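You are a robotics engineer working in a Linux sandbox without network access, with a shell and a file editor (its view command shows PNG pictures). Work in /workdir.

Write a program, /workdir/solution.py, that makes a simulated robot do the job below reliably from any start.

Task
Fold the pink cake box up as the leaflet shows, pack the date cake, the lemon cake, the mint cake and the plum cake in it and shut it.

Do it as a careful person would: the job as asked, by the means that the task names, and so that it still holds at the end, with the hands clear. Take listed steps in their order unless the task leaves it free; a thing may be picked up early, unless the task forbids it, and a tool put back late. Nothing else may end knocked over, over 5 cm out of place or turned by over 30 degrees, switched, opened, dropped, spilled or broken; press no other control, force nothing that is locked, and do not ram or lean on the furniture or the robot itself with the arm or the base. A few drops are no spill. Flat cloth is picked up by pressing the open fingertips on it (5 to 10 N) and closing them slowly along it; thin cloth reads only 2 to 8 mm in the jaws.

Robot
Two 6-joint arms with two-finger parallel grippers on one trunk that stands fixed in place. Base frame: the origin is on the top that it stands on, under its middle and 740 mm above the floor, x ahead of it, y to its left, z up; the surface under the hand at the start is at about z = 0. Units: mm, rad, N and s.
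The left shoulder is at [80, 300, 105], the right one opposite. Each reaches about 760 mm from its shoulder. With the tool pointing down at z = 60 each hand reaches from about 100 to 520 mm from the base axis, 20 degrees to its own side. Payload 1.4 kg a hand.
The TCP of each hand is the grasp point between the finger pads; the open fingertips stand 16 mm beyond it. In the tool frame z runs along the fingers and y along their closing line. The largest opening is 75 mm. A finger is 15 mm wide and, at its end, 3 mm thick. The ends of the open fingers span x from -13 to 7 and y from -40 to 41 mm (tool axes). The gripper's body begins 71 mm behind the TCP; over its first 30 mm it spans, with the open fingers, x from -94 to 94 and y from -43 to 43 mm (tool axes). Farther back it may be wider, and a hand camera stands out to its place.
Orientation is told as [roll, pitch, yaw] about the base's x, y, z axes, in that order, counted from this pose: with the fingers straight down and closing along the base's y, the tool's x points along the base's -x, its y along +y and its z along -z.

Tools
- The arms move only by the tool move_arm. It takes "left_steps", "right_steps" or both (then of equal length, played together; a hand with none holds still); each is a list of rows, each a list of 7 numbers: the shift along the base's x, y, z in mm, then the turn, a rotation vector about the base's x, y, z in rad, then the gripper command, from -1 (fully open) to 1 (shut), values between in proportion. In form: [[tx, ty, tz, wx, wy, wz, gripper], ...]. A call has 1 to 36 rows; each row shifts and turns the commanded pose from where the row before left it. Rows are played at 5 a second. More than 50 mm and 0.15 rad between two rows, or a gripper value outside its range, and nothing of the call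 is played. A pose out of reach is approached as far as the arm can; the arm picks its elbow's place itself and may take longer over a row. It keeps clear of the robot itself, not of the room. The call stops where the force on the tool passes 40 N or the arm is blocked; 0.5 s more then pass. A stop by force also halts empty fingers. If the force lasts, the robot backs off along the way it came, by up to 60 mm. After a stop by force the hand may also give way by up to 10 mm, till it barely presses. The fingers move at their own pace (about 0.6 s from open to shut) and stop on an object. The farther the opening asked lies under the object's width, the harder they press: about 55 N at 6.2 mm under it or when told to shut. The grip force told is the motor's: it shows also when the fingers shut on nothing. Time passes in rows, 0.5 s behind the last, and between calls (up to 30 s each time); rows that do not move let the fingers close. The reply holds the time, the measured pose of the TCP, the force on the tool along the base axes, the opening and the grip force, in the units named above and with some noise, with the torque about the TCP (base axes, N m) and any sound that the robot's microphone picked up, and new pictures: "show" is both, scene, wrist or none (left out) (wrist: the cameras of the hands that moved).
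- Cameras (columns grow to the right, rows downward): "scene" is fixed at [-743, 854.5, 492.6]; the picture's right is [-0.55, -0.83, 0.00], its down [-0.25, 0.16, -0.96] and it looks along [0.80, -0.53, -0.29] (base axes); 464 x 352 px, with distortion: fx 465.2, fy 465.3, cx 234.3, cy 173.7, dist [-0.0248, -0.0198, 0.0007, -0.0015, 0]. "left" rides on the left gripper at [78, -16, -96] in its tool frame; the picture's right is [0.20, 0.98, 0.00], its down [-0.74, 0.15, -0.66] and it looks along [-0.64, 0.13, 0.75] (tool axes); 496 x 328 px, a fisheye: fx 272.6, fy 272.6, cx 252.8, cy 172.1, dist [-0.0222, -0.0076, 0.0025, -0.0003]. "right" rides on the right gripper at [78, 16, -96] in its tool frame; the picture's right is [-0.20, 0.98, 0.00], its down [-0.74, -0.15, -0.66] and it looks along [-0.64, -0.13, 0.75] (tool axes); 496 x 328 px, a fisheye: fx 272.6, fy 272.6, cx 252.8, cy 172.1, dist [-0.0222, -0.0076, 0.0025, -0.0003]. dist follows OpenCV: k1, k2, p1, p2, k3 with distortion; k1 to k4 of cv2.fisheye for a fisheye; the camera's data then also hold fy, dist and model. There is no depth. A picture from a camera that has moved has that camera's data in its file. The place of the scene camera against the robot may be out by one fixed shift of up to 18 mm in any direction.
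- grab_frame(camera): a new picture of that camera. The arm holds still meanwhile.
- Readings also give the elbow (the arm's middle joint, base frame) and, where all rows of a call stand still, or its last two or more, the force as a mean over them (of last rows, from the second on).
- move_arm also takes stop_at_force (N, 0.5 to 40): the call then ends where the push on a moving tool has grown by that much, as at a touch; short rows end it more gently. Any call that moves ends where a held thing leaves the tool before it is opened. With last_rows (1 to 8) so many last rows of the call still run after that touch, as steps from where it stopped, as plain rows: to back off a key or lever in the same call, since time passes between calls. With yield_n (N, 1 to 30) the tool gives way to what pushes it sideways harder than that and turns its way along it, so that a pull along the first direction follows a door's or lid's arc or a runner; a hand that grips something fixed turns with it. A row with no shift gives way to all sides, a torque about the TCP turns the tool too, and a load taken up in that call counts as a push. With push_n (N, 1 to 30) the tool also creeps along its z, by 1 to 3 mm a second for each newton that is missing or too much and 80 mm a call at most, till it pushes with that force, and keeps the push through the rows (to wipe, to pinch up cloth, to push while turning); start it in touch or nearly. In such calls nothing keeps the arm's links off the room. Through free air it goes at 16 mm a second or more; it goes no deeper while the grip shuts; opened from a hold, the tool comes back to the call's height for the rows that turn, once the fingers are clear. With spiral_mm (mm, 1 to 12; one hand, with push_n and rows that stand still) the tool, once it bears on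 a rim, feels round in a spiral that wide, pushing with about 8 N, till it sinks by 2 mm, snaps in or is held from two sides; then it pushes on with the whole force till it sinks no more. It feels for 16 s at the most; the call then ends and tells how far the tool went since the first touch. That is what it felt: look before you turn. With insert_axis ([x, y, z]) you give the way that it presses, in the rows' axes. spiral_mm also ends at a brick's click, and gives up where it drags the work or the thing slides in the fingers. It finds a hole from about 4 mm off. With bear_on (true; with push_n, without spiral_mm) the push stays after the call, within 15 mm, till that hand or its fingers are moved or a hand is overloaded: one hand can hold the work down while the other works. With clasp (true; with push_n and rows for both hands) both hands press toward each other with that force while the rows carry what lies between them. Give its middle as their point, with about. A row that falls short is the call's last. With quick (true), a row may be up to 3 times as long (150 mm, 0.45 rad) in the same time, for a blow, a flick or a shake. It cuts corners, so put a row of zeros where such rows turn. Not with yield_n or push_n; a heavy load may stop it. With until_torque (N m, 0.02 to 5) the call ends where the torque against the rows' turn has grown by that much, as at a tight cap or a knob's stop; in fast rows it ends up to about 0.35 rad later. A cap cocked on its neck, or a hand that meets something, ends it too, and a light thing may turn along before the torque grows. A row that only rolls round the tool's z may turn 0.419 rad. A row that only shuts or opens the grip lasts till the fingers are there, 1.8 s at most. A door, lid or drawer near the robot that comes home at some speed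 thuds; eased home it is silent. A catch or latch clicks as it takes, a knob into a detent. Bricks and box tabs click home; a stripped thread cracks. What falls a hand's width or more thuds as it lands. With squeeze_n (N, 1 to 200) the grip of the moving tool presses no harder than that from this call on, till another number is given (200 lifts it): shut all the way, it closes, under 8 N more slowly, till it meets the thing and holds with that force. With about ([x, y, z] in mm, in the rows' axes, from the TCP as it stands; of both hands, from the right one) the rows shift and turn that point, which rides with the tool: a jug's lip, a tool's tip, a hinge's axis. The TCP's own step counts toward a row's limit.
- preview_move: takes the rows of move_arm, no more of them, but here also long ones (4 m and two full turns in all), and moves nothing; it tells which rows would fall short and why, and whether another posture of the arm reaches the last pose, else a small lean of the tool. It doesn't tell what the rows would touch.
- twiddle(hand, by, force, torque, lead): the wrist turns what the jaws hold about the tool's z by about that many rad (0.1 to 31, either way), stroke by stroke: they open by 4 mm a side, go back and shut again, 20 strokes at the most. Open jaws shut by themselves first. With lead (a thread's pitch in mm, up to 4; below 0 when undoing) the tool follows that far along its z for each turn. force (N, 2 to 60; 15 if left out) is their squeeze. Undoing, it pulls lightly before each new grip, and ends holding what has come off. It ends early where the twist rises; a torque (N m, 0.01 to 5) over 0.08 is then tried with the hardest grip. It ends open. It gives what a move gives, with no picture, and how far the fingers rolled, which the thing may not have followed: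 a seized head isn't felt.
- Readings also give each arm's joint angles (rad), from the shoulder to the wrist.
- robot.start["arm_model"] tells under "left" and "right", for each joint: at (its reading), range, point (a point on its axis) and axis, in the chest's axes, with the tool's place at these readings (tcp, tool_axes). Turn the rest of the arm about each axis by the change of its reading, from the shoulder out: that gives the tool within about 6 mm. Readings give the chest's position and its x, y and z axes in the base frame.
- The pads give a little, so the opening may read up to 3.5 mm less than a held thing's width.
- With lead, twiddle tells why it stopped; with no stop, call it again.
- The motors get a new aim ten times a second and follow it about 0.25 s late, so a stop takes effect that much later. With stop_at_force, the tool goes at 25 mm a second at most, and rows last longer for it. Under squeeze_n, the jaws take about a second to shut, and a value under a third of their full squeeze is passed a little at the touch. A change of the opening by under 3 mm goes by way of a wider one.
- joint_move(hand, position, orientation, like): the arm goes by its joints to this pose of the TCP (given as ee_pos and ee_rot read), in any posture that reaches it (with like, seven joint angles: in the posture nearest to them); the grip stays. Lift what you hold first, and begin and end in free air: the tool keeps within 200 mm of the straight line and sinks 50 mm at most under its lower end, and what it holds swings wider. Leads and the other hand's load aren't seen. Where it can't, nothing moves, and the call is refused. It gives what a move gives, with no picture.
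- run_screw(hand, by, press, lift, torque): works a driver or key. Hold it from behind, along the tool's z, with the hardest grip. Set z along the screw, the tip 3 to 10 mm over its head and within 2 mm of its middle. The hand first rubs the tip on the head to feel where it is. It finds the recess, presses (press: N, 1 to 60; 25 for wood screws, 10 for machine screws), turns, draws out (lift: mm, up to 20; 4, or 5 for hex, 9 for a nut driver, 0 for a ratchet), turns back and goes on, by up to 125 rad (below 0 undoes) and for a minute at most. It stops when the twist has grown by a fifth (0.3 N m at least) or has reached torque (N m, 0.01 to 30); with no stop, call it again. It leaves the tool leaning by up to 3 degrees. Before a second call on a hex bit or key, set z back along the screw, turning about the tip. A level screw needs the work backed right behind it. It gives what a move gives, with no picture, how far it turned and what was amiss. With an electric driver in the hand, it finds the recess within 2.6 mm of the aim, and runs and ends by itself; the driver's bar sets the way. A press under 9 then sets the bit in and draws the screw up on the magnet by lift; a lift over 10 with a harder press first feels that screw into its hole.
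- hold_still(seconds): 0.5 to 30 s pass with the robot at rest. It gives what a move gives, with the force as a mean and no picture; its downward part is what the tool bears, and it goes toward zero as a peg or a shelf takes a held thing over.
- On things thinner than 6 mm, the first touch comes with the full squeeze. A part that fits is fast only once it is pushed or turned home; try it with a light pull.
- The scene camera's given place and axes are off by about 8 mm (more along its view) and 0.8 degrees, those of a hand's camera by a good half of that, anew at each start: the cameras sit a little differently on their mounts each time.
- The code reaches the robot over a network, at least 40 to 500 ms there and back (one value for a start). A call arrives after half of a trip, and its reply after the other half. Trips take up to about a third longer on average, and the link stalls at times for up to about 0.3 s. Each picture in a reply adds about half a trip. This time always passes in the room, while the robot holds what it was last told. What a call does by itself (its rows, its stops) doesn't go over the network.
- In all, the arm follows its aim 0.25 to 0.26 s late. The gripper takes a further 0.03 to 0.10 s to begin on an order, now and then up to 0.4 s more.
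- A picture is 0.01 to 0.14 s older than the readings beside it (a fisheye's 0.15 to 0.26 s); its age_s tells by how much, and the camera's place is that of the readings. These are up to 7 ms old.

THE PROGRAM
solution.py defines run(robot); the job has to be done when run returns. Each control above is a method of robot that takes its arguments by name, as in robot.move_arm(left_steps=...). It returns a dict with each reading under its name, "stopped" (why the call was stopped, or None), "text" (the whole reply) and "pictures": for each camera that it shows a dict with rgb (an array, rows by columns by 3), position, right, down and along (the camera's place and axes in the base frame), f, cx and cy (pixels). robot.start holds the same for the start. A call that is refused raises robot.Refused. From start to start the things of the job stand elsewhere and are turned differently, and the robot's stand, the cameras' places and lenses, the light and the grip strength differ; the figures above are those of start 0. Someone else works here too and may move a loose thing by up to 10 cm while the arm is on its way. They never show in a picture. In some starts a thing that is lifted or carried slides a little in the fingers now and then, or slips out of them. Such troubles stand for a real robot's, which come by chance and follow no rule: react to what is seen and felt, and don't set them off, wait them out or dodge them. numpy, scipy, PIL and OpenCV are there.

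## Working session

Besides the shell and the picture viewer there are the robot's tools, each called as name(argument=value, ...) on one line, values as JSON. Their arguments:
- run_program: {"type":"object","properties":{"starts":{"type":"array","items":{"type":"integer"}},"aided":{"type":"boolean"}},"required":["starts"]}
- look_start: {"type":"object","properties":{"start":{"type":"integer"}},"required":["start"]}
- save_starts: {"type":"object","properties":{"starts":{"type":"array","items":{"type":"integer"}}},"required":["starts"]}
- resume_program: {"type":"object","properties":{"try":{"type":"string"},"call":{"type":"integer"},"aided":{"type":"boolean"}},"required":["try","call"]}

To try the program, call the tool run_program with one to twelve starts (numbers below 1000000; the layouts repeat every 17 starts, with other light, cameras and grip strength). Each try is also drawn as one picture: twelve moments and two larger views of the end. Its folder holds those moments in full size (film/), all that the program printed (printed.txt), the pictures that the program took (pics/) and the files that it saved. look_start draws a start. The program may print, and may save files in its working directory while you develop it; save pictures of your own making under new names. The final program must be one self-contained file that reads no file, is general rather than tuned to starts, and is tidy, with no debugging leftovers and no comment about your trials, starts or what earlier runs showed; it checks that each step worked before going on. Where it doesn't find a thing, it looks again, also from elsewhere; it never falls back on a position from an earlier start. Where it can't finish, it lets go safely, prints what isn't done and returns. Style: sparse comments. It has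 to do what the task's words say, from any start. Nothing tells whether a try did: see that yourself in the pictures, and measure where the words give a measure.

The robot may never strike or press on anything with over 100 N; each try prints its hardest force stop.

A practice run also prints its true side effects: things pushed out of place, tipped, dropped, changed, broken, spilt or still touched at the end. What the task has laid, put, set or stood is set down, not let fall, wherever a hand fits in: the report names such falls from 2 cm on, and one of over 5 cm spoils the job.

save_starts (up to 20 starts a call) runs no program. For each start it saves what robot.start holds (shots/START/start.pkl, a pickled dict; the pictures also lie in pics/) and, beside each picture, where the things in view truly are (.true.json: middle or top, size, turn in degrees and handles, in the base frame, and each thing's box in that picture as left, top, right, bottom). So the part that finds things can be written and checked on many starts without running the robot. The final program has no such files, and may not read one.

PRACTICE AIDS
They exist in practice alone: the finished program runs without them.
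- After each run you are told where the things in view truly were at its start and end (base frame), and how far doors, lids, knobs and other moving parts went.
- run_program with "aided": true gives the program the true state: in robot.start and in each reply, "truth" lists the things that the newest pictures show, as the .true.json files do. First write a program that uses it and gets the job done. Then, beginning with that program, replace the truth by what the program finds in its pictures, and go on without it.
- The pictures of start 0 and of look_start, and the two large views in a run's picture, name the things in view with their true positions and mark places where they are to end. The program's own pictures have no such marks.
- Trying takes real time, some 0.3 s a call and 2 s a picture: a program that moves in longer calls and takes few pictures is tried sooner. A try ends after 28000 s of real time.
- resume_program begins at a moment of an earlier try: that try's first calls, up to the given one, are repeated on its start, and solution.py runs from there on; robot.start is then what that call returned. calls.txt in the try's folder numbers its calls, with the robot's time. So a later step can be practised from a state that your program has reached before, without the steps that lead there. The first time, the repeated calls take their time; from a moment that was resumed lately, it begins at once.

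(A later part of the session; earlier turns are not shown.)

```bash
cd /workdir && wc -l src/*.py && cat src/kin.py src/cam.py src/box.py
```

```text
   212 src/arms.py
    64 src/box.py
   102 src/cakes.py
    68 src/cam.py
   119 src/dev.py
    94 src/find.py
   193 src/hands.py
   324 src/job.py
   171 src/kin.py
   217 src/plan.py
    61 src/prim.py
   126 src/room.py
   234 src/see.py
    66 src/survey.py
     6 src/t1.py
    35 src/t2.py
    46 src/t3.py
   279 src/ways.py
  2417 total
import re
import time
from contextlib import suppress
from itertools import product

import numpy as np
import cv2
from scipy import ndimage
from scipy.optimize import least_squares
from scipy.spatial import ConvexHull
from scipy.spatial.transform import Rotation

DEG = np.pi / 180
X, Y, Z = np.eye(3)
DOWN = np.diag([-1.0, 1.0, -1.0])
SIGN = {'left': 1, 'right': -1}
OTHER = {'left': 'right', 'right': 'left'}


def vec(*v):
    return np.array(v, float)


def unit(v):
    v = np.asarray(v, float)
    return v / np.linalg.norm(v)


def wrap(a):
    return (a + np.pi) % (2 * np.pi) - np.pi


def rot(v):
    return cv2.Rodrigues(np.asarray(v, float))[0]


def rotvec(R):
    return Rotation.from_matrix(R).as_rotvec()


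def pose(p=(0, 0, 0), R=None):
    T = np.eye(4)
    T[:3, 3] = p
    if R is not None:
        T[:3, :3] = R
    return T


def inv(T):
    return pose(-T[:3, :3].T @ T[:3, 3], T[:3, :3].T)


def apply(T, p):
    return np.asarray(p, float) @ np.swapaxes(T[..., :3, :3], -1, -2) + (T[:3, 3] if T.ndim == 2 else T[..., None, :3, 3])


def turn_about(point, v):
    R = rot(v)
    return pose(point - R @ point, R)


def frame(z, y):
    z = unit(z)
    y = unit(y - z * np.dot(y, z))
    return np.column_stack([np.cross(y, z), y, z])


def blend(A, B, s):
    R = rot(s * rotvec(B[:3, :3] @ A[:3, :3].T)) @ A[:3, :3]
    return pose(A[:3, 3] + s * (B[:3, 3] - A[:3, 3]), R)


def flat(x, y, yaw):
    T = np.tile(np.eye(4), np.shape(yaw) + (1, 1))
    T[..., 0, 0] = T[..., 1, 1] = np.cos(yaw)
    T[..., 0, 1], T[..., 1, 0], T[..., 0, 3], T[..., 1, 3] = -np.sin(yaw), np.sin(yaw), x, y
    return T


def heading(T):
    return np.arctan2(T[..., 1, 0], T[..., 0, 0])


def dot(a, b):
    return np.einsum('...i,...i', a, b)


def norm(a):
    return np.sqrt(dot(a, a))


Q_LO = vec(-2.58, -1.535, 0.30, -1.535, 0.035, -2.059)
Q_HI = vec(3.01, 2.059, 3.054, 1.535, 3.106, 2.059)
UPPER, FORE, FORE_RISE, WRIST, HAND, HAND_OFFSET = 264.0, 245.0, 60.0, 74.0, 166.3, 44.0
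FOOT = {side: vec(60, 300 * s, 105) for side, s in SIGN.items()}
STIFFNESS = vec(80, 80, 80, 10, 10, 10) * 1000
UNREAD_GIVE = 0.115
FRICTION_LAG = vec(0.4, 0.65, 0.65, 0.45, 0.5, 0.45) * DEG


def forward(side, q):
    """Tool poses, joint points and joint axes for any array of joint angles."""
    s = SIGN[side]
    q = np.moveaxis(np.asarray(q, float), -1, 0)[..., None]
    out = np.cos(q[0]) * X - s * np.sin(q[0]) * Y
    across = np.cos(q[0]) * Y + s * np.sin(q[0]) * X

    def link(angle):
        return np.sin(angle) * out + np.cos(angle) * Z

    fore, last = q[1] + q[2], q[1] + q[2] + q[3]
    shoulder = FOOT[side] + 20 * out
    elbow = shoulder + UPPER * link(q[1])
    wrist = elbow + FORE * link(fore) + FORE_RISE * link(fore - np.pi / 2)
    hand = wrist + WRIST * link(last)
    up = link(last - np.pi / 2)
    z = np.sin(q[4]) * link(last) - s * np.cos(q[4]) * across
    level = s * np.cos(q[4]) * link(last) + np.sin(q[4]) * across
    x = -np.cos(q[5]) * up - s * np.sin(q[5]) * level
    y = np.cos(q[5]) * level - s * np.sin(q[5]) * up
    T = np.zeros(z.shape[:-1] + (4, 4))
    T[..., :3, :] = np.stack([x, y, z, hand + HAND * z + HAND_OFFSET * x], -1)
    T[..., 3, 3] = 1
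    return (T, np.stack([shoulder - 20 * out, shoulder, elbow, wrist, hand, hand], -2),
            np.stack([0 * z - s * Z, across, across, across, s * up, -s * z], -2))


def inverse(side, T):
    """Joint angles for tool poses and their least distance (rad) from a limit; negative if out of reach."""
    s = SIGN[side]
    x, y, z, p = np.moveaxis(T[..., :3, :], -1, 0)
    hand = p - HAND * z - HAND_OFFSET * x - FOOT[side]
    az = np.arctan2(hand[..., 1], hand[..., 0])
    cos, sin = np.cos(az)[..., None], np.sin(az)[..., None]
    out, across = cos * X + sin * Y, cos * Y - sin * X
    pitch = np.pi / 2 - np.arctan2(dot(z, out), -z[..., 2])
    swing = np.arcsin(np.clip(dot(z, across), -1, 1))
    up = out * np.sin(pitch)[..., None] + Z * np.cos(pitch)[..., None]
    roll = np.arctan2(dot(y, up), -dot(x, up))
    r, h = dot(hand, out) - 20 - WRIST * np.cos(pitch), hand[..., 2] + WRIST * np.sin(pitch)
    fore, d = np.hypot(FORE, FORE_RISE), np.hypot(r, h)
    bend = np.arccos(np.clip((d * d - UPPER ** 2 - fore ** 2) / (2 * UPPER * fore), -1, 1))
    q2 = np.arctan2(r, h) - np.arctan2(fore * np.sin(bend), UPPER + fore * np.cos(bend))
    q3 = bend + np.arctan2(FORE_RISE, FORE)
    q = np.stack([-s * az, q2, q3, pitch - q2 - q3 + np.pi / 2, np.pi / 2 + s * swing, -s * roll], -1)
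    return q, np.minimum(np.minimum(q - Q_LO, Q_HI - q).min(-1), (UPPER + fore - 1 - d) / 50)


def jacobian(side, q, point=None):
    T, points, axes = forward(side, q)
    point = T[..., :3, 3] if point is None else point
    return np.concatenate([np.cross(axes, point[..., None, :] - points), axes], -1)


def read_pose(reply, side):
    return pose(reply[side + '_ee_pos'], Rotation.from_euler('xyz', reply[side + '_ee_rot']).as_matrix() @ DOWN)


def sag(side, q):
    """How far the hand's weight bends the joints beyond their readings."""
    return jacobian(side, q, apply(forward(side, q)[0], vec(-40, 0, -125)))[:, 2] * -14 * UNREAD_GIVE / STIFFNESS


def climb(score, start, spread, rounds=9, tries=400, keep=12):
    """Random search that narrows round by round; score takes rows of values and the width of the search (1 at first)."""
    rng, pool = np.random.default_rng(0), np.atleast_2d(start)
    for width in 0.62 ** np.arange(rounds):
        pool = np.vstack([pool, rng.choice(pool, tries) + rng.normal(size=(tries, pool.shape[1])) * spread * width])
        scores = score(pool, width)
        pool = pool[np.argsort(-scores)[:keep]]
    return pool[0], scores.max()


class View:
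    """One picture with its lens and the camera's place as read."""

    def __init__(self, pic):
        self.rgb = np.asarray(pic['rgb'])
        self.h, self.w = self.rgb.shape[:2]
        self.f = vec(pic['f'], pic.get('fy', pic['f']))
        self.c = vec(pic['cx'], pic['cy'])
        self.fisheye = pic.get('model') == 'fisheye'
        self.k = np.array(pic.get('dist', np.zeros(5)), float)
        u, _, vt = np.linalg.svd(np.column_stack([pic['right'], pic['down'], pic['along']]))
        self.T = pose(pic['position'], u @ vt)

    def _bend(self, x, y):
        k, r2 = self.k, x * x + y * y
        gain = 1 + r2 * (k[0] + r2 * (k[1] + r2 * k[4]))
        return (x * gain + 2 * k[2] * x * y + k[3] * (r2 + 2 * x * x),
                y * gain + k[2] * (r2 + 2 * y * y) + 2 * k[3] * x * y)

    def _gain(self, angle):
        k, a2 = self.k, angle * angle
        return 1 + a2 * (k[0] + a2 * (k[1] + a2 * (k[2] + a2 * k[3])))

    def pixels(self, p):
        """Pixels of points given in the camera's frame; far outside the picture where unseen."""
        x, y, z = np.moveaxis(np.asarray(p, float), -1, 0)
        r = np.hypot(x, y) + 1e-9
        angle = np.arctan2(r, z)
        if self.fisheye:
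            s = angle * self._gain(angle) / r
            uv = np.stack([x * s, y * s], -1)
        else:
            z = np.maximum(z, 1e-3)
            uv = np.stack(self._bend(x / z, y / z), -1)
        return np.where((angle < (1.5 if self.fisheye else 0.95))[..., None], uv * self.f + self.c, -1e4)

    def project(self, p, T=None):
        return self.pixels(apply(inv(self.T if T is None else T), p))

    def rays(self, uv):
        u, v = np.moveaxis((np.asarray(uv, float) - self.c) / self.f, -1, 0)
        if self.fisheye:
            angle = r = np.hypot(u, v) + 1e-9
            for _ in range(5):
                angle = r / self._gain(angle)
            return np.stack([u / r * np.sin(angle), v / r * np.sin(angle), np.cos(angle)], -1)
        x, y = u, v
        for _ in range(5):
            bx, by = self._bend(x, y)
            x, y = x + u - bx, y + v - by
        d = np.stack([x, y, np.ones_like(x)], -1)
        return d / np.linalg.norm(d, axis=-1, keepdims=True)

    def on_level(self, uv, z, T=None):
        T = self.T if T is None else T
        d = self.rays(uv) @ T[:3, :3].T
        return T[:3, 3] + d * ((z - T[2, 3]) / np.minimum(d[..., 2:], -1e-3))

    def inside(self, uv, rim=2):
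        return (uv[..., 0] > rim) & (uv[..., 0] < self.w - 1 - rim) & (uv[..., 1] > rim) & (uv[..., 1] < self.h - 1 - rim)


def sample(image, uv):
    grid = np.asarray(uv, np.float32)
    out = cv2.remap(image, grid.reshape(len(grid), -1, 2), None, cv2.INTER_LINEAR)
    return out.reshape(grid.shape[:-1] + image.shape[2:])


CARD = 3.0


def both_ways(half):
    return half + [(x, -y) for x, y in half[::-1]]


def blank_panels():
    """name: (parent, point on its crease, direction away from the parent, outline), all in the flat blank."""
    panels = {
        'base': (None, (0, 0), (1, 0), both_ways([(-86.5, 81.5), (86.5, 81.5)])),
        'front': ('base', (86.5, 0), (1, 0), both_ways([(86.5, 82.8), (134, 82.8)])),
        'top': ('front', (134, 0), (1, 0), both_ways([(134, 79.5), (141.5, 79.5)])),
        'inner': ('top', (141.5, 0), (1, 0), both_ways([(141.5, 79.5), (185.5, 77)])),
        'back': ('base', (-86.5, 0), (-1, 0), both_ways([(-135, 81.5), (-86.5, 81.5)])),
        'lid': ('back', (-135, 0), (-1, 0), both_ways([(-297, 77.5), (-135, 77.5)])),
        'tuck': ('lid', (-297, 0), (-1, 0), both_ways([(-337, 60), (-297, 71)])),
    }
    for s, mark in (1, '+'), (-1, '-'):
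        for name, parent, point, out, outline in (
                ('side', 'base', (0, 81.5), (0, 1), [(-83, 81.5), (-83, 129.5), (83, 129.5), (83, 81.5)]),
                ('fear', 'side' + mark, (83, 106), (1, 0), [(83, 83.5), (83, 128), (125, 128), (141, 118), (141, 83.5)]),
                ('bear', 'side' + mark, (-83, 106), (-1, 0), [(-138, 83.5), (-138, 118), (-122, 128), (-83, 128), (-83, 83.5)]),
                ('wing', 'lid', (-216, 77.5), (0, 1), [(-289, 77.5), (-274, 116), (-184, 116), (-165, 107), (-150, 96), (-142, 85), (-140.5, 77.5)])):
            panels[name + mark] = (parent, (point[0], s * point[1]), (out[0], s * out[1]), [(x, s * y) for x, y in outline][::s])
    return panels


PANELS = blank_panels()


def panel_frames(angles):
    """Where each panel's points of the flat blank lie in the box's frame; angles in degrees."""
    frames = {None: np.eye(4)}
    for name, (parent, point, out, _) in PANELS.items():
        frames[name] = frames[parent] @ turn_about(vec(*point, CARD / 2), angles.get(name, 0) * DEG * vec(out[1], -out[0], 0))
    return frames


def crease(name, along=0.0):
    """Frame on the table under a crease of the flat blank, y away from the parent panel."""
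    _, point, out, _ = PANELS[name]
    R = frame(Z, vec(*out, 0))
    return pose(vec(*point, 0) + along * R[:, 0], R)


def rim_points(angles, step=45):
    frames, points = panel_frames(angles), []
    for name, (*_, outline) in PANELS.items():
        corners = np.array([(x, y, CARD / 2) for x, y in outline])
        for a, b in zip(corners, np.roll(corners, 1, 0)):
            points += list(apply(frames[name], np.linspace(a, b, int(norm(b - a) / step) + 1, endpoint=False)))
    return np.unique(np.round(np.array(points) / 4), axis=0) * 4


def raised_panels(angles):
    return [name for name, F in panel_frames(angles).items() if F[2, 2] < 0.99 or F[2, 3] > 5]


def carried(name):
    """A panel and all that hang on it."""
    return [name] + [panel for child in PANELS if PANELS[child][0] == name for panel in carried(child)]
```

```bash
cd /workdir && cat src/arms.py src/room.py
```

```text
TIP = vec(1.3, 0, 16)
WIDE = 75.0


class Trouble(Exception):
    """A step did not go as planned."""


class Slip(Trouble):
    """The jaws have lost what they held."""


class Barred(Trouble):
    """The robot has held an arm back from itself."""


class Way:
    """Waypoints of a fingertip (finger 1 or -1 along the tool's y, 0 for the middle), each with the force it is to exert."""

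    def __init__(self, R=None, opening=0.0, finger=0, points=()):
        self.points, self.cost, self.style = list(points), 0.0, None
        self.last = self.points[-1] if self.points else dict(R=R, opening=opening, finger=finger, shut=False, speed=30.0)

    def __getitem__(self, part):
        return Way(points=self.points[part])

    def offered(self, style, cost=0.0):
        self.style, self.cost = style, cost
        return self

    def keys(self):
        """The few waypoints that stand for all of them."""
        spots = np.array([np.r_[apply(tool_pose(w), -80 * Z), w['p'], 3 * w['force']] for w in self.points])
        chosen, gaps = [0], norm(spots - spots[0])
        while gaps.max() > 28:
            chosen.append(gaps.argmax())
            gaps = np.minimum(gaps, norm(spots - spots[chosen[-1]]))
        return Way(points=[self.points[i] for i in sorted(chosen)])

    def to(self, p=None, force=(0, 0, 0), **changes):
        self.last = dict(self.last, force=vec(*force), **changes)
        if p is not None:
            self.last['p'] = vec(*p)
        self.points.append(self.last)
        return self

    def placed(self, T, extra=0.0):
        R = T[:3, :3]
        return Way(points=[dict(w, p=apply(T, w['p']), R=R @ w['R'], force=R @ w['force'] + extra) for w in self.points])

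    def poses(self):
        return np.array([tool_pose(w) for w in self.points])

    def openings(self):
        return np.array([w['opening'] for w in self.points])


def joined(*ways):
    return Way(points=[w for way in ways for w in way.points])


def tool_pose(w):
    return pose(w['p'] - w['R'] @ (TIP + Y * w['finger'] * w['opening'] / 2), w['R'])


def waypoint(T, opening, finger=0):
    return Way(T[:3, :3], opening, finger).to(apply(T, TIP + Y * finger * opening / 2)).last


def row_between(A, B):
    return np.r_[B[:3, 3] - A[:3, 3], rotvec(B[:3, :3] @ A[:3, :3].T)]


class Arm:
    """One soft arm: keeps track of its commanded pose and leads it so that the fingertip goes where it should."""

    def __init__(self, robot, side, belief):
        self.robot, self.side, self.belief, self.reply = robot, side, belief, robot.start
        self.other, self.asked, self.view = None, self.opening, View(robot.start['pictures'][side])
        self.laden, self.clicks = False, 0
        self.seat = self.mount = inv(self.read) @ self.view.T
        self.forget()

    def forget(self):
        self.command, self.lead = self.read, np.zeros(6)
        self.at = waypoint(self.T, self.opening)

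    @property
    def read(self):
        return read_pose(self.reply, self.side)

    def bent(self, read):
        """The joint angles at a pose as read, with the bending that the motors do not sense."""
        q = inverse(self.side, read)[0]
        return q + sag(self.side, q) - UNREAD_GIVE * (inverse(self.side, self.command)[0] - q)

    @property
    def q(self):
        return self.bent(self.read) + self.belief.offsets(self.side)

    @property
    def T(self):
        return forward(self.side, self.q)[0]

    @property
    def opening(self):
        return self.reply[self.side + '_opening']

    @property
    def force(self):
        return -vec(*self.reply[self.side + '_ft_force'])

    @property
    def miss(self):
        return self.tip(self.at['finger']) - self.at['p']

    def tip(self, finger=0):
        return apply(self.T, TIP + Y * finger * self.opening / 2)

    def follow(self, way, **options):
        fine = []
        for index, w in enumerate(way.points):
            a = dict(waypoint(tool_pose(self.at), self.at['opening'], w['finger']), force=self.at['force'])
            turn = rotvec(w['R'] @ a['R'].T)
            n = int(max(norm(w['p'] - a['p']) / w['speed'], norm(turn) / 0.13, norm(w['force'] - a['force']) / 6,
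                        abs(w['opening'] - a['opening']) / 20)) + 1
            s, drop = 0, max(a['p'][2] - w['p'][2], 1e-3)
            while s < 0.999:
                gentle = max(3.5, 0.5 * (a['p'][2] - s * drop - 10))
                s = min(s + 1 / n, s + gentle / drop, 1)
                fine.append(dict(w, index=index, R=rot(s * turn) @ a['R'], **{k: a[k] + s * (w[k] - a[k]) for k in ('p', 'opening', 'force')}))
            self.at = w
        q = inverse(self.side, np.array([tool_pose(w) for w in fine]))[0]
        J = jacobian(self.side, q, np.array([w['p'] for w in fine]))[..., :3]
        load = dot(J, np.array([w['force'] for w in fine])[:, None]) / STIFFNESS
        try:
            self.play(q, load, [0 if w['shut'] else w['opening'] for w in fine], **options)
        finally:
            self.rest = way[fine[self.reached]['index']:]

    def settle(self):
        """Adds to the force until the fingertip stands where it should; returns what was added."""
        before = self.at['force']
        for _ in range(3):
            if norm(self.miss) < 2.5:
                break
            J = jacobian(self.side, self.q, self.at['p'])[:, :3]
            more = np.linalg.solve(J.T @ (J / STIFFNESS[:, None]), -self.miss)
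            self.follow(Way(points=[dict(self.at, force=self.at['force'] + more * min(1, 4 / norm(more)))]))
        return self.at['force'] - before

    def swing(self, postures, opening, **options):
        """Straight in joint space through the postures."""
        q = [inverse(self.side, tool_pose(self.at))[0], *postures]
        self.at = waypoint(forward(self.side, q[-1])[0], opening)
        self.play(np.array(q[1:]), np.zeros((len(postures), 6)), [opening] * len(postures), **options)
        self.regain()

    def play(self, postures, loads, openings, **options):
        rows, commands, ends = [], [self.command], []
        before, aim = self.q, inverse(self.side, self.command)[0]
        for q, load, opening in zip(postures, loads, openings):
            self.lead = np.clip(self.lead + (q - before) * 3, -FRICTION_LAG, FRICTION_LAG)
            goal = q - self.belief.offsets(self.side) - sag(self.side, q) + (1 + UNREAD_GIVE) * load + self.lead
            goal = np.clip(goal, Q_LO + 0.01, Q_HI - 0.01)
            goal[2] = max(goal[2], 0.36)
            if self.laden or abs(opening - self.asked) > 3.3 or opening in (0, WIDE):
                self.asked = 0 if self.laden else opening
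            n = 1
            while True:
                chain = [commands[-1], *forward(self.side, np.linspace(aim, goal, n + 1)[1:])[0]]
                steps = np.array([row_between(A, B) for A, B in zip(chain, chain[1:])])
                excess = max(norm(steps[:, :3]).max() / 46, norm(steps[:, 3:]).max() / 0.147)
                if excess <= 1:
                    break
                n = max(n + 1, int(n * excess))
            rows += [[*map(float, step), float(np.clip(1 - 2 * self.asked / WIDE, -1, 1))] for step in steps]
            commands += chain[1:]
            before, aim, self.reached = q, goal, len(ends)
            ends.append(len(rows))
        for i in range(0, len(rows), 36):
            start = self.read
            self.reply = self.robot.move_arm(**{self.side + '_steps': rows[i:i + 36]}, **options)
            refusal = re.search(r'row (\d+): (the arm would meet[^;]*); short by ([\d.]+) mm', self.reply['text'])
            self.other.reply, self.clicks = self.reply, self.clicks + self.reply['text'].count('click')
            if self.reply['stopped']:
                row = re.search(r'row (\d+)', self.reply['stopped'])
                self.reached = np.searchsorted(ends, i + int(row[1] if row else 1))
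                self.forget()
                self.other.forget()
                raise (Slip if 'left the tool' in self.reply['stopped'] else Trouble)(f'the {self.side} arm was {self.reply["stopped"]}')
            if refusal:
                k, force = i + int(refusal[1]), self.at['force']
                self.forget()
                self.command = blend(commands[k], commands[k - 1], min(float(refusal[3]) / (norm(vec(*rows[k - 1][:3])) + 0.1), 1))
                self.at = dict(self.at, force=force)
                raise Barred(f'on the {self.side}, {refusal[2]}')
            self.track(commands[i], commands[min(i + 36, len(rows))], start)

    def track(self, first, last, start):
        """The robot may have dropped a loaded command before the call; the motors' torque tells."""
        wrench = np.r_[self.force, -1000 * vec(*self.reply[self.side + '_moment'])]
        q = inverse(self.side, self.read)[0]
        felt = forward(self.side, q + jacobian(self.side, q) @ wrench / STIFFNESS)[0][:3, 3]
        dropped = pose(last[:3, 3] - first[:3, 3] + start[:3, 3], last[:3, :3] @ first[:3, :3].T @ start[:3, :3])
        self.command = dropped if norm(felt - last[:3, 3]) > 25 + norm(felt - dropped[:3, 3]) else last

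    def regain(self):
        """In free air the readings tell where the command lies."""
        self.command = forward(self.side, inverse(self.side, self.read)[0] + self.lead)[0]


# Spheres that cover the hand (x, y, z, radius in the tool's frame; last column: which finger it rides on)
HAND_SPHERES = np.array(
    [(x, f * y, z, r, f) for f in (1, -1) for x, y, z, r in (
        (0, 2, 11, 5), (-7, 3, -1, 11), (-4, 6, -20, 11), (-28, 5, -22, 12), (-4, 9, -44, 14), (-54, 10, -51, 19))]
    + [(x, y, -80, 26, 0) for x in (-12, -72) for y in (-22, 22)]
    + [(-44, 0, -125, 38, 0), (20, 0, -108, 12, 0), (48, 0, -102, 14, 0)], float)
ARM_RADII = vec(34, 34, 36, 49, 42, 32, 32, 42, 42, 43)
RADII = np.r_[HAND_SPHERES[:, 3], 19, ARM_RADII]
FINGERS = 12


def hand_spheres(T, opening, sign=0):
    local = np.vstack([HAND_SPHERES, (78, -16 * sign, -96, 0, 0)])
    local = local[:, :3] + Y * local[:, 4:] * np.asarray(opening, float)[..., None, None] / 2
    return local @ np.swapaxes(T[..., :3, :3], -1, -2) + T[..., None, :3, 3]


def spheres(side, q, opening):
    """Middles of the spheres that cover an arm; the first FINGERS of them are the fingers."""
    T, points, axes = forward(side, q)
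    _, shoulder, elbow, wrist, hand, _ = np.moveaxis(points, -2, 0)
    fore = (wrist - elbow) / np.hypot(FORE, FORE_RISE)
    knee = elbow + 60 * fore + 45 * np.cross(fore, axes[..., 1, :])
    links = ([shoulder + s * (elbow - shoulder) for s in (0.3, 0.52, 0.74, 1)] + [knee + s * (wrist - knee) for s in (0, 0.35, 0.65, 1)]
             + [hand, hand + 68 * SIGN[side] * axes[..., 4, :]])
    return np.concatenate([hand_spheres(T, opening, SIGN[side]), np.stack(links, -2)], -2)


def from_segment(p, a, b):
    s = np.clip(dot(p - a, b - a) / dot(b - a, b - a), 0, 1)
    return norm(p - a - s[..., None] * (b - a))


def from_block(p, low, high):
    d = np.maximum(low - p, p - high)
    return norm(np.maximum(d, 0)) + np.minimum(d.max(-1), 0)


def from_stand(p):
    """Distance from the mast and the arms' feet."""
    parts = [from_segment(p, vec(0, 0, 0), vec(0, 0, 45)) - 46, from_segment(p, vec(0, 0, 60), vec(-230, 0, 700)) - 26]
    return np.min(parts + [from_segment(p, foot * (1, 1, 0), foot) - 46 for foot in FOOT.values()], 0)


STAND_BALLS = np.vstack([np.linspace((0, 0, 0, 46), (0, 0, 40, 40), 3), np.linspace((0, 0, 60, 26), (-115, 0, 380, 26), 10)]
                        + [np.linspace((*foot[:2], 0, 55), (*foot, 50), 3) for foot in FOOT.values()])


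def from_body(p):
    """Distance from the zone round the stand that the robot keeps its hands out of."""
    p = np.stack([p[..., 0], np.abs(p[..., 1]), p[..., 2]], -1)
    return np.min([from_segment(p, vec(0, 0, 0), vec(0, 0, 45)) - 54, from_segment(p, vec(0, 0, 60), vec(-230, 0, 700)) - 36,
                   from_segment(p, vec(60, 300, 0), vec(60, 300, 100)) - 71, from_block(p, vec(-140, 195, 0), vec(94, 405, 43)) - 8], 0)


LEAFLET = vec(210, 96.5, 265)
RIDGE = 48.0


def from_leaflet(p, T):
    x, y, z = np.moveaxis(apply(inv(T), p), -1, 0)
    section, ridge = np.stack([y, z], -1), vec(RIDGE, LEAFLET[2] + 15)
    d = np.minimum(*(from_segment(section, vec(s * LEAFLET[1], 0), ridge) for s in (1, -1)))
    d = np.where(z < np.interp(y, [-LEAFLET[1], RIDGE, LEAFLET[1]], [0, ridge[1], 0]), -d, d)
    d = np.stack([d, np.abs(x) - LEAFLET[0]], -1)
    return norm(np.maximum(d, 0)) + np.minimum(d.max(-1), 0)


def from_panels(p, angles, names):
    """Distance of points in the box's frame from the named panels."""
    frames = panel_frames(angles)
    d = np.full(p.shape[:-1], np.inf)
    for name in names:
        outline = np.array(PANELS[name][3])
        d = np.minimum(d, from_block(apply(inv(frames[name]), p), vec(*outline.min(0), 0), vec(*outline.max(0), CARD)))
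    return d


def between_arms(a, b):
    return (norm(a[..., :, None, :] - b[..., None, :, :]) - RADII[:, None] - RADII).min((-1, -2))


BOARD, CAKE = vec(85, 85, 9), vec(26, 26, 22)
CORNERS = np.array([(1, 1, 0), (-1, 1, 0), (-1, -1, 0), (1, -1, 0)], float)


def from_cakes(p, cakes):
    return np.min([from_block(apply(inv(C), p), -CAKE, CAKE) for C in cakes], 0, initial=np.inf)


class Room:
    """What stands on the table. The table itself is taken to reach only as far as things stand on it."""

    def __init__(self, things, belief, hands):
        self.leaflet, self.board, self.cakes = things['leaflet'], things['board'], {name: things[name] for name in FLAVOURS}
        self.belief, blank = belief, belief.box(belief.x)[0]
        feet = [foot + 55 * CORNERS for foot in (*FOOT.values(), 0 * X)]
        ground = np.vstack([apply(self.leaflet, CORNERS * LEAFLET), apply(self.board, CORNERS * BOARD), apply(blank, CORNERS * 130), *feet])
        self.table, self.air = (ConvexHull(p[:, :2]).equations for p in (ground, np.vstack([ground, apply(blank, CORNERS * 230), hands])))

    @staticmethod
    def beyond(p, edges):
        return (p[..., :2] @ edges[:, :2].T + edges[:, 2]).max(-1)

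    def from_board(self, p):
        return from_block(apply(inv(self.board), p), -BOARD, BOARD)

    def from_goods(self, p):
        d = np.full(p.shape[:-1], 50.0)
        low = p[..., 2] < 100
        d[low] = np.minimum(self.from_board(p[low]), from_cakes(p[low], self.cakes.values()))
        return np.maximum(d, p[..., 2] - BOARD[2] - CAKE[2])

    def gaps(self, P, busy=False):
        """Clearances of an arm's spheres from each kind of thing, the board and its cakes last; busy fingers may touch the table."""
        parts = ((lambda p: from_leaflet(p, self.leaflet) - 10, slice(None)), (lambda p: 55 - self.beyond(p, self.air), slice(None)),
                 (from_body, slice(-10)), (from_stand, slice(-7, None)), (lambda p: p[..., 2], slice(FINGERS * busy, None)), (self.from_goods, slice(-10)))
        return [(distance(P[..., part, :]) - RADII[part]).min(-1) for distance, part in parts]

    def for_box(self, B, points):
        """Least clearance of the box; flat card slides under the stand and may overhang a little."""
        p = apply(B, points)
        d = np.minimum(np.minimum(from_leaflet(p, self.leaflet) - 4, self.from_goods(p)), 70 - self.beyond(p, self.table))
        return np.minimum(d, np.where(points[:, 2] > 5, from_stand(p), np.inf)).min(-1)
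```

```bash
cd /workdir && cat src/job.py
```

```text
# crease: the angle that it must keep, how far it is bent for that at first
BENDS = {'side+': (77, 133), 'side-': (77, 133), 'wing+': (88, 152), 'wing-': (88, 152), 'tuck': (66, 126)}
TRAY = 'front', 'top', 'inner', 'side+', 'side-', 'fear+', 'fear-'


class Job(Survey):
    """Each step does one piece of its work and looks at the result; it returns True once nothing is left to do."""

    def __init__(self, robot):
        super().__init__(robot)
        self.tops, self.packed, self.rounds, self.raised = {name: top for name, (_, top) in BENDS.items()}, {}, 0, False
        ears = 'fear+', 'fear-', 'bear+', 'bear-'
        self.steps = [(what, step, name) for what, step, names in (
            ('folding the sides up', Job.fold_flap, ('side+', 'side-')), ('folding the ears in', Job.fold_ear, ears),
            ('rolling the front wall in', Job.fold_front, ('front',)), ("folding the lid's wings and flap up", Job.fold_flap, ('wing+', 'wing-', 'tuck')),
            ('raising the back wall', Job.fold_back, ('back',)), ('packing the cakes', Job.pack, (1, 2, 3, 4)),
            ('shutting the lid', Job.shut, ('lid',))) for name in names]

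    def work(self):
        while self.steps:
            self.achieve(*self.steps[0][1:])
            del self.steps[0]

    def achieve(self, step, name):
        trouble, self.setbacks = None, 0
        for self.rounds in range(10):
            try:
                if trouble:
                    self.recover(name)
                    trouble = None
                if step(self, name):
                    return
                self.setbacks += self.rounds > 0
            except Trouble as error:
                trouble, self.setbacks = error, self.setbacks + 1
        raise trouble or Trouble('the card does not stay as it is folded')

    def withdraw(self):
        """Lets go of everything and lifts both hands clear."""
        for arm in sorted(self.arms.values(), key=lambda arm: arm is self.holding):
            arm.laden = False
            self.retreat(arm, 0 if arm.opening < 1 else min(arm.opening + 25, WIDE))
        self.holding = None
        for arm in self.arms.values():
            with suppress(Trouble):
                self.park(arm)

    def recover(self, name):
        self.withdraw()
        names = [name] if name in PANELS and name not in self.belief.fixed else []
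        self.after(self.arms[nearer_side(self.B[:3, 3])], 15, **{name: (self.angles[name], 25) for name in names})

    def after(self, arm, shift=4, **expected):
        """Looks at what a piece of work has done; expected: crease -> (angle, doubt)."""
        self.belief.suspect()
        self.belief.stir(shift, creases=2)
        for name, (angle, doubt) in expected.items():
            self.belief.expect(name, angle, doubt)
        return self.see(arm, *[name for name in expected if expected[name][1] > 8])

    def nudge(self, arm, H, down, against):
        """Brings a pad against a flat panel's edge; returns the crease's frame as the finger has felt it."""
        self.approach(arm, down.placed(H))
        arm.follow(down.placed(H))
        H = pose(np.clip(arm.miss[2], -8, 8) * Z) @ H
        arm.follow(against.placed(H))
        return pose(np.clip(arm.miss, -8, 8)) @ H

    def pry(self, name):
        w, middle, _ = FLAPS[name]
        arm, (R, push) = self.begin(pry_task(name, self.angles))
        start = self.B
        for _ in range(3):
            H = self.nudge(arm, self.B @ crease(name, middle), *nudge_way(w, R, push))
            arm.follow(pry_way(w, R, push).placed(H))
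            self.after(arm, **{name: (20, 20)}, **({'top': (8, 10)} if name == 'front' else {}))
            if self.gapes(name) or norm(apply(inv(start) @ self.B, 150 * CORNERS) - 150 * CORNERS).max() > 25:
                break

    def gapes(self, name):
        if name == 'front':
            return front_edge(*self.front_state())[2] > 28 or self.front_state()[1] > 60
        return FLAPS[name][0] * np.sin(min(self.angles[name], 90) * DEG) > 17

    def sweep(self, name, top):
        w, middle, _ = FLAPS[name]
        arm, R = self.begin(sweep_task(name, self.angles, top))
        H = self.B @ crease(name, middle)
        (stages, back), extra = sweep_way(w, R, self.angles[name], top), 0
        for stage in stages:
            arm.follow(stage.placed(H, extra))
            extra = extra + arm.settle()
        self.robot.hold_still(seconds=6)
        arm.follow(back.placed(H))
        ears = {ear: (self.angles[ear] - 3, 8) for ear in PANELS if PANELS[ear][0] == name}
        self.after(arm, **{name: (0.6 * top, 20)}, **ears)

    def fold_flap(self, name):
        least = BENDS[name][0]
        if self.angles[name] >= least - self.setbacks:
            return True
        if not self.gapes(name):
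            self.pry(name)
        if self.gapes(name):
            self.sweep(name, self.tops[name])
            if self.angles[name] > least - 25:
                self.tops[name] = min(self.tops[name] + np.clip((least + 4 - self.angles[name]) / 0.6, 0, 18), 168)

    def fold_ear(self, name):
        side = PANELS[name][0]
        if self.angles[name] > (80 if name[0] == 'f' else 87) - self.setbacks:
            return True
        arm, style = self.begin(ear_task(name, self.angles))
        there, back = ear_way(name, *style)
        self.insist(arm, there.placed(self.B), squeeze_n=28)
        self.robot.hold_still(seconds=5)
        self.insist(arm, back.placed(self.B))
        self.after(arm, 10, **{name: (0.58 * style[2], 20), side: (self.angles[side], 6)})

    def front_state(self):
        return self.angles['front'], self.angles['top'] + self.angles['inner']

    def fold_front(self, name):
        front, bend = self.front_state()
        if front > 75 and bend > 150:
            if sum(arm.clicks for arm in self.arms.values()) < 2:
                arm, R = self.begin(seat_task(self.angles))
                arm.follow(seat_way(R).placed(self.B @ crease(name)))
            for part in TRAY:
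                self.belief.expect(part, 90, 0.5)
            return True
        if not self.gapes(name):
            self.pry(name)
        if self.gapes(name):
            self.roll_front()

    def roll_front(self):
        front, bend = self.front_state()

        def whole(*style):
            first = [roll_way(*style, front, bend)] if bend > 15 else [crimp_way(*style, front), roll_way(*style, 32, 35)]
            return joined(*first, fork_way(*style), seat_way(lean(0, *style)))

        arm, style = self.begin(front_task(whole, self.angles))
        if bend <= 15:
            self.insist(arm, crimp_way(*style, front).placed(self.B @ crease('front')), squeeze_n=28)
            self.after(arm, front=(33, 12), top=(32, 15))
            if self.front_state()[1] <= 15:
                return
            self.approach(arm, roll_way(*style, *self.front_state()).placed(self.B @ crease('front')))
        H = self.B @ crease('front')
        arm.follow(roll_way(*style, *self.front_state()).placed(H), squeeze_n=200)
        self.robot.hold_still(seconds=30)
        close, stroke, leave = pinch_way(*style)
        self.insist(arm, joined(fork_way(*style), close).placed(H))
        for _ in range(3):
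            if arm.opening > 10.5:
                self.insist(arm, joined(fork_way(*style)[-1:], close).placed(H))
        self.insist(arm, stroke.placed(H), squeeze_n=6)
        self.insist(arm, leave.placed(H))
        self.insist(arm, seat_way(lean(0, *style), 6).placed(H), squeeze_n=200)
        self.belief.suspect(front=50, top=50, inner=55)
        self.after(arm, front=(90, 20), top=(90, 8), inner=(90, 20))

    def fold_back(self, name):
        total = self.angles[name] + self.angles['lid']
        if self.raised and total > 42:
            return True
        if total < 17:
            arm, style = self.begin(tilt_task(self.angles))
            (there, back), expected = tilt_way(*style), dict(back=(25, 12), lid=(0, 3))
        else:
            arm, style = self.begin(raise_task(self.angles))
            (there, back), expected, self.raised = raise_way(style, self.angles), dict(back=(45, 12), lid=(12, 8)), True
        self.insist(arm, there.placed(self.B), squeeze_n=200)
        self.robot.hold_still(seconds=7)
        self.insist(arm, back.placed(self.B))
        self.after(arm, 10, **expected)

    @property
    def cakes(self):
        return {name: self.B @ self.packed[name] if name in self.packed else self.room.cakes[name] for name in FLAVOURS}

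    def spot_cakes(self, arm, sought):
        """Notes where the cakes in a new picture lie; returns the sought one's pose as seen, or None."""
        sight, found = self.snap(arm), {}
        camera = forward(arm.side, sight.q + self.belief.offsets(arm.side))[0] @ arm.seat
        for name, last in self.cakes.items():
            due = name not in self.packed and sight.shows(sight.view.project(apply(last, 30 * CORNERS), camera), 200).all()
            for reach in [30] + [350] * (name == sought) + [130] * bool(due and name != sought):
                C, (share,) = locate(name, [sight], self.belief, seeds(last[:3, 3], reach, 10, (0, 45)), (6, 6, 3, 0.3))
                if share > (0.17 if name == sought else 0.35):
                    found[name] = turned_like(C, last)
                    self.note_cake(name, found[name])
                    break
        return found.get(sought)

    def note_cake(self, name, C):
        inside = np.abs(apply(inv(self.B), C[:3, 3])[:2]).max() < 62
        support = CARD if inside else BOARD[2] * (self.room.from_board(C[:3, 3] * (1, 1, 0)) < 0)
        lies = C[2, 3] < support + 14
        C = pose((support - C[2, 3]) * lies * Z) @ C
        for table in self.packed, self.room.cakes:
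            table.pop(name, None)
        if inside and lies:
            self.packed[name] = inv(self.B) @ C
        else:
            self.room.cakes[name] = C

    def find_cake(self, name):
        """Looks for a cake where it was last, then elsewhere."""
        last, box, board = (T[:3, 3] for T in (self.cakes[name], self.B, self.room.board))
        for target in last, (box + last) / 2, box, board, *(last + 90 * ring(4)):
            arm = self.arms[nearer_side(target)]
            with suppress(Trouble):
                self.look_at(arm, target + CAKE * Z)
            if self.spot_cakes(arm, name) is not None:
                return
        raise Trouble(f'the {name} cake is not to be seen')

    def pack(self, count):
        if len(self.packed) >= count:
            return True
        self.let_go()
        name = min(self.room.cakes, key=lambda name: min(norm(self.cakes[name][:3, 3] - foot) for foot in FOOT.values()))
        if self.rounds == 0 and count == 1 or self.setbacks > 1:
            self.find_cake(name)
            self.arrange(pack_task(self.room, self.angles))
        C, others = self.cakes[name], [T for other, T in self.cakes.items() if other != name]
        plan = plan_packing(self.room, C, others)
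        if plan:
            self.carry(name, *plan)
        else:
            self.find_cake(name)
            self.pull(plan_pull(self.room, self.cakes[name], others))
            self.find_cake(name)

    def pull(self, plan):
        arm = self.arms[plan.side]
        self.clear_for(arm.side, plan.way)
        self.approach(arm, plan.way)
        arm.follow(plan.way)

    def carry(self, name, side, place, pick, drop):
        arm, planned, B = self.arms[side], self.cakes[name], self.B
        above = [Way(T[:3, :3], WIDE).to(apply(T, TIP) + LIFT) for T in (pick, drop)]
        self.clear_for(side, joined(*above))
        self.approach(arm, above[0])
        C = self.spot_cakes(arm, name)
        if C is None:
            return self.find_cake(name)
        if norm(apply(C, CAKE * CORNERS) - apply(planned, CAKE * CORNERS)).max() > 30:
            return
        C[2, 3] = planned[2, 3] + np.clip(0.7 * (C[2, 3] - planned[2, 3]), -6, 6)
        pick = C @ inv(planned) @ pick
        tip = apply(pick, TIP)
        arm.follow(Way(pick[:3, :3], WIDE).to(tip + 35 * Z).to(tip, speed=8).to(opening=52).to(shut=True).to().to().to().to().to(), squeeze_n=20)
        if not 46 < arm.opening < 57:
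            raise Trouble(f'the {name} cake was missed')
        arm.laden = True
        try:
            arm.follow(Way(pick[:3, :3]).to(tip + LIFT, speed=12))
            self.approach(arm, above[1])
            sight, held = self.snap(arm), arm.T @ inv(pick) @ C
            self.belief.stir(3)
            self.belief.update(sight)
            seen, (share,) = locate(name, [sight], self.belief, seeds(held[:3, 3], 8, 8, [heading(held) / DEG]), (4, 4, 4, 0.05))
            slid = np.clip(seen[:3, 3] - (arm.T @ inv(pick) @ C)[:3, 3], -15, 15) * (share > 0.15)
            place, drop = (self.B @ inv(B) @ T for T in (place, drop))
            self.set_down(arm, pose(-slid) @ drop)
            self.note_cake(name, place)
        except Trouble:
            if arm.opening > 40 and arm.laden:
                self.approach(arm, above[0])
                self.set_down(arm, pick)
            arm.laden = False
            self.retreat(arm, WIDE, 80)
        self.find_cake(name)

    def set_down(self, arm, T):
        tip = apply(T, TIP)
        way = Way(T[:3, :3], 52).to(tip + 25 * Z, speed=12).to(tip, -3 * Z, speed=6).to()
        arm.follow(way)
        arm.laden = False
        arm.follow(way[-1:].to(opening=59).to().to().to(tip + LIFT, speed=12)[1:])

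    def shut(self, name):
        total = self.angles['back'] + self.angles[name]
        if total > 175 - self.setbacks:
            return True
        plan = self.arrange(shut_task(self.angles))
        arm, style, R = self.arms[plan.side], plan.way.style, (inv(plan.B) @ plan.hold)[:3, :3]
        self.clear_for(arm.side, plan.way.placed(self.B))
        waiting = guide_way(R, 72, self.angles['tuck']).placed(self.B @ pose(10 * X))
        self.clear_for(arm.other.side, waiting)
        self.approach(arm.other, waiting)
        self.approach(arm, plan.way.placed(self.B))
        if self.see(arm):
            self.approach(arm, plan.way.placed(self.B))
        B, lag = self.B, 0
        arm.follow(reach_behind(style, self.angles, max(total, 160)).placed(B))
        if total < 167:
            self.after(arm.other, back=(89, 2), lid=(70, 6))
            lag = 160 - self.angles['back'] - self.angles[name]
            if lag > 18:
                raise Trouble('the lid sticks')
            arm.follow(push_way(style, 0, 160, 162 + lag, 0.8).placed(B))
            self.after(arm.other, lid=(72, 3))
            guide = guide_way(R, self.angles[name], self.angles['tuck']).placed(self.B)
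            self.approach(arm.other, guide)
            arm.other.follow(guide)
            arm.follow(push_way(style, 0, 162 + lag, 172 + lag, 4).placed(B))
            arm.other.follow(guide[1::-1])
        way = push_way(style, 0, 172 + lag, 180 + lag, 5)
        arm.follow(way.placed(B))
        self.robot.hold_still(seconds=12)
        arm.follow(way[-1:].to().to(way.last['p'] + 70 * Z).placed(B))
        self.withdraw()
        self.robot.hold_still(seconds=15)
        self.belief.suspect(back=55, lid=55)
        self.look_at(arm, apply(self.B, vec(40, 0, 48)))
        self.after(arm, 8, back=(88, 8), lid=(90, 20))
```

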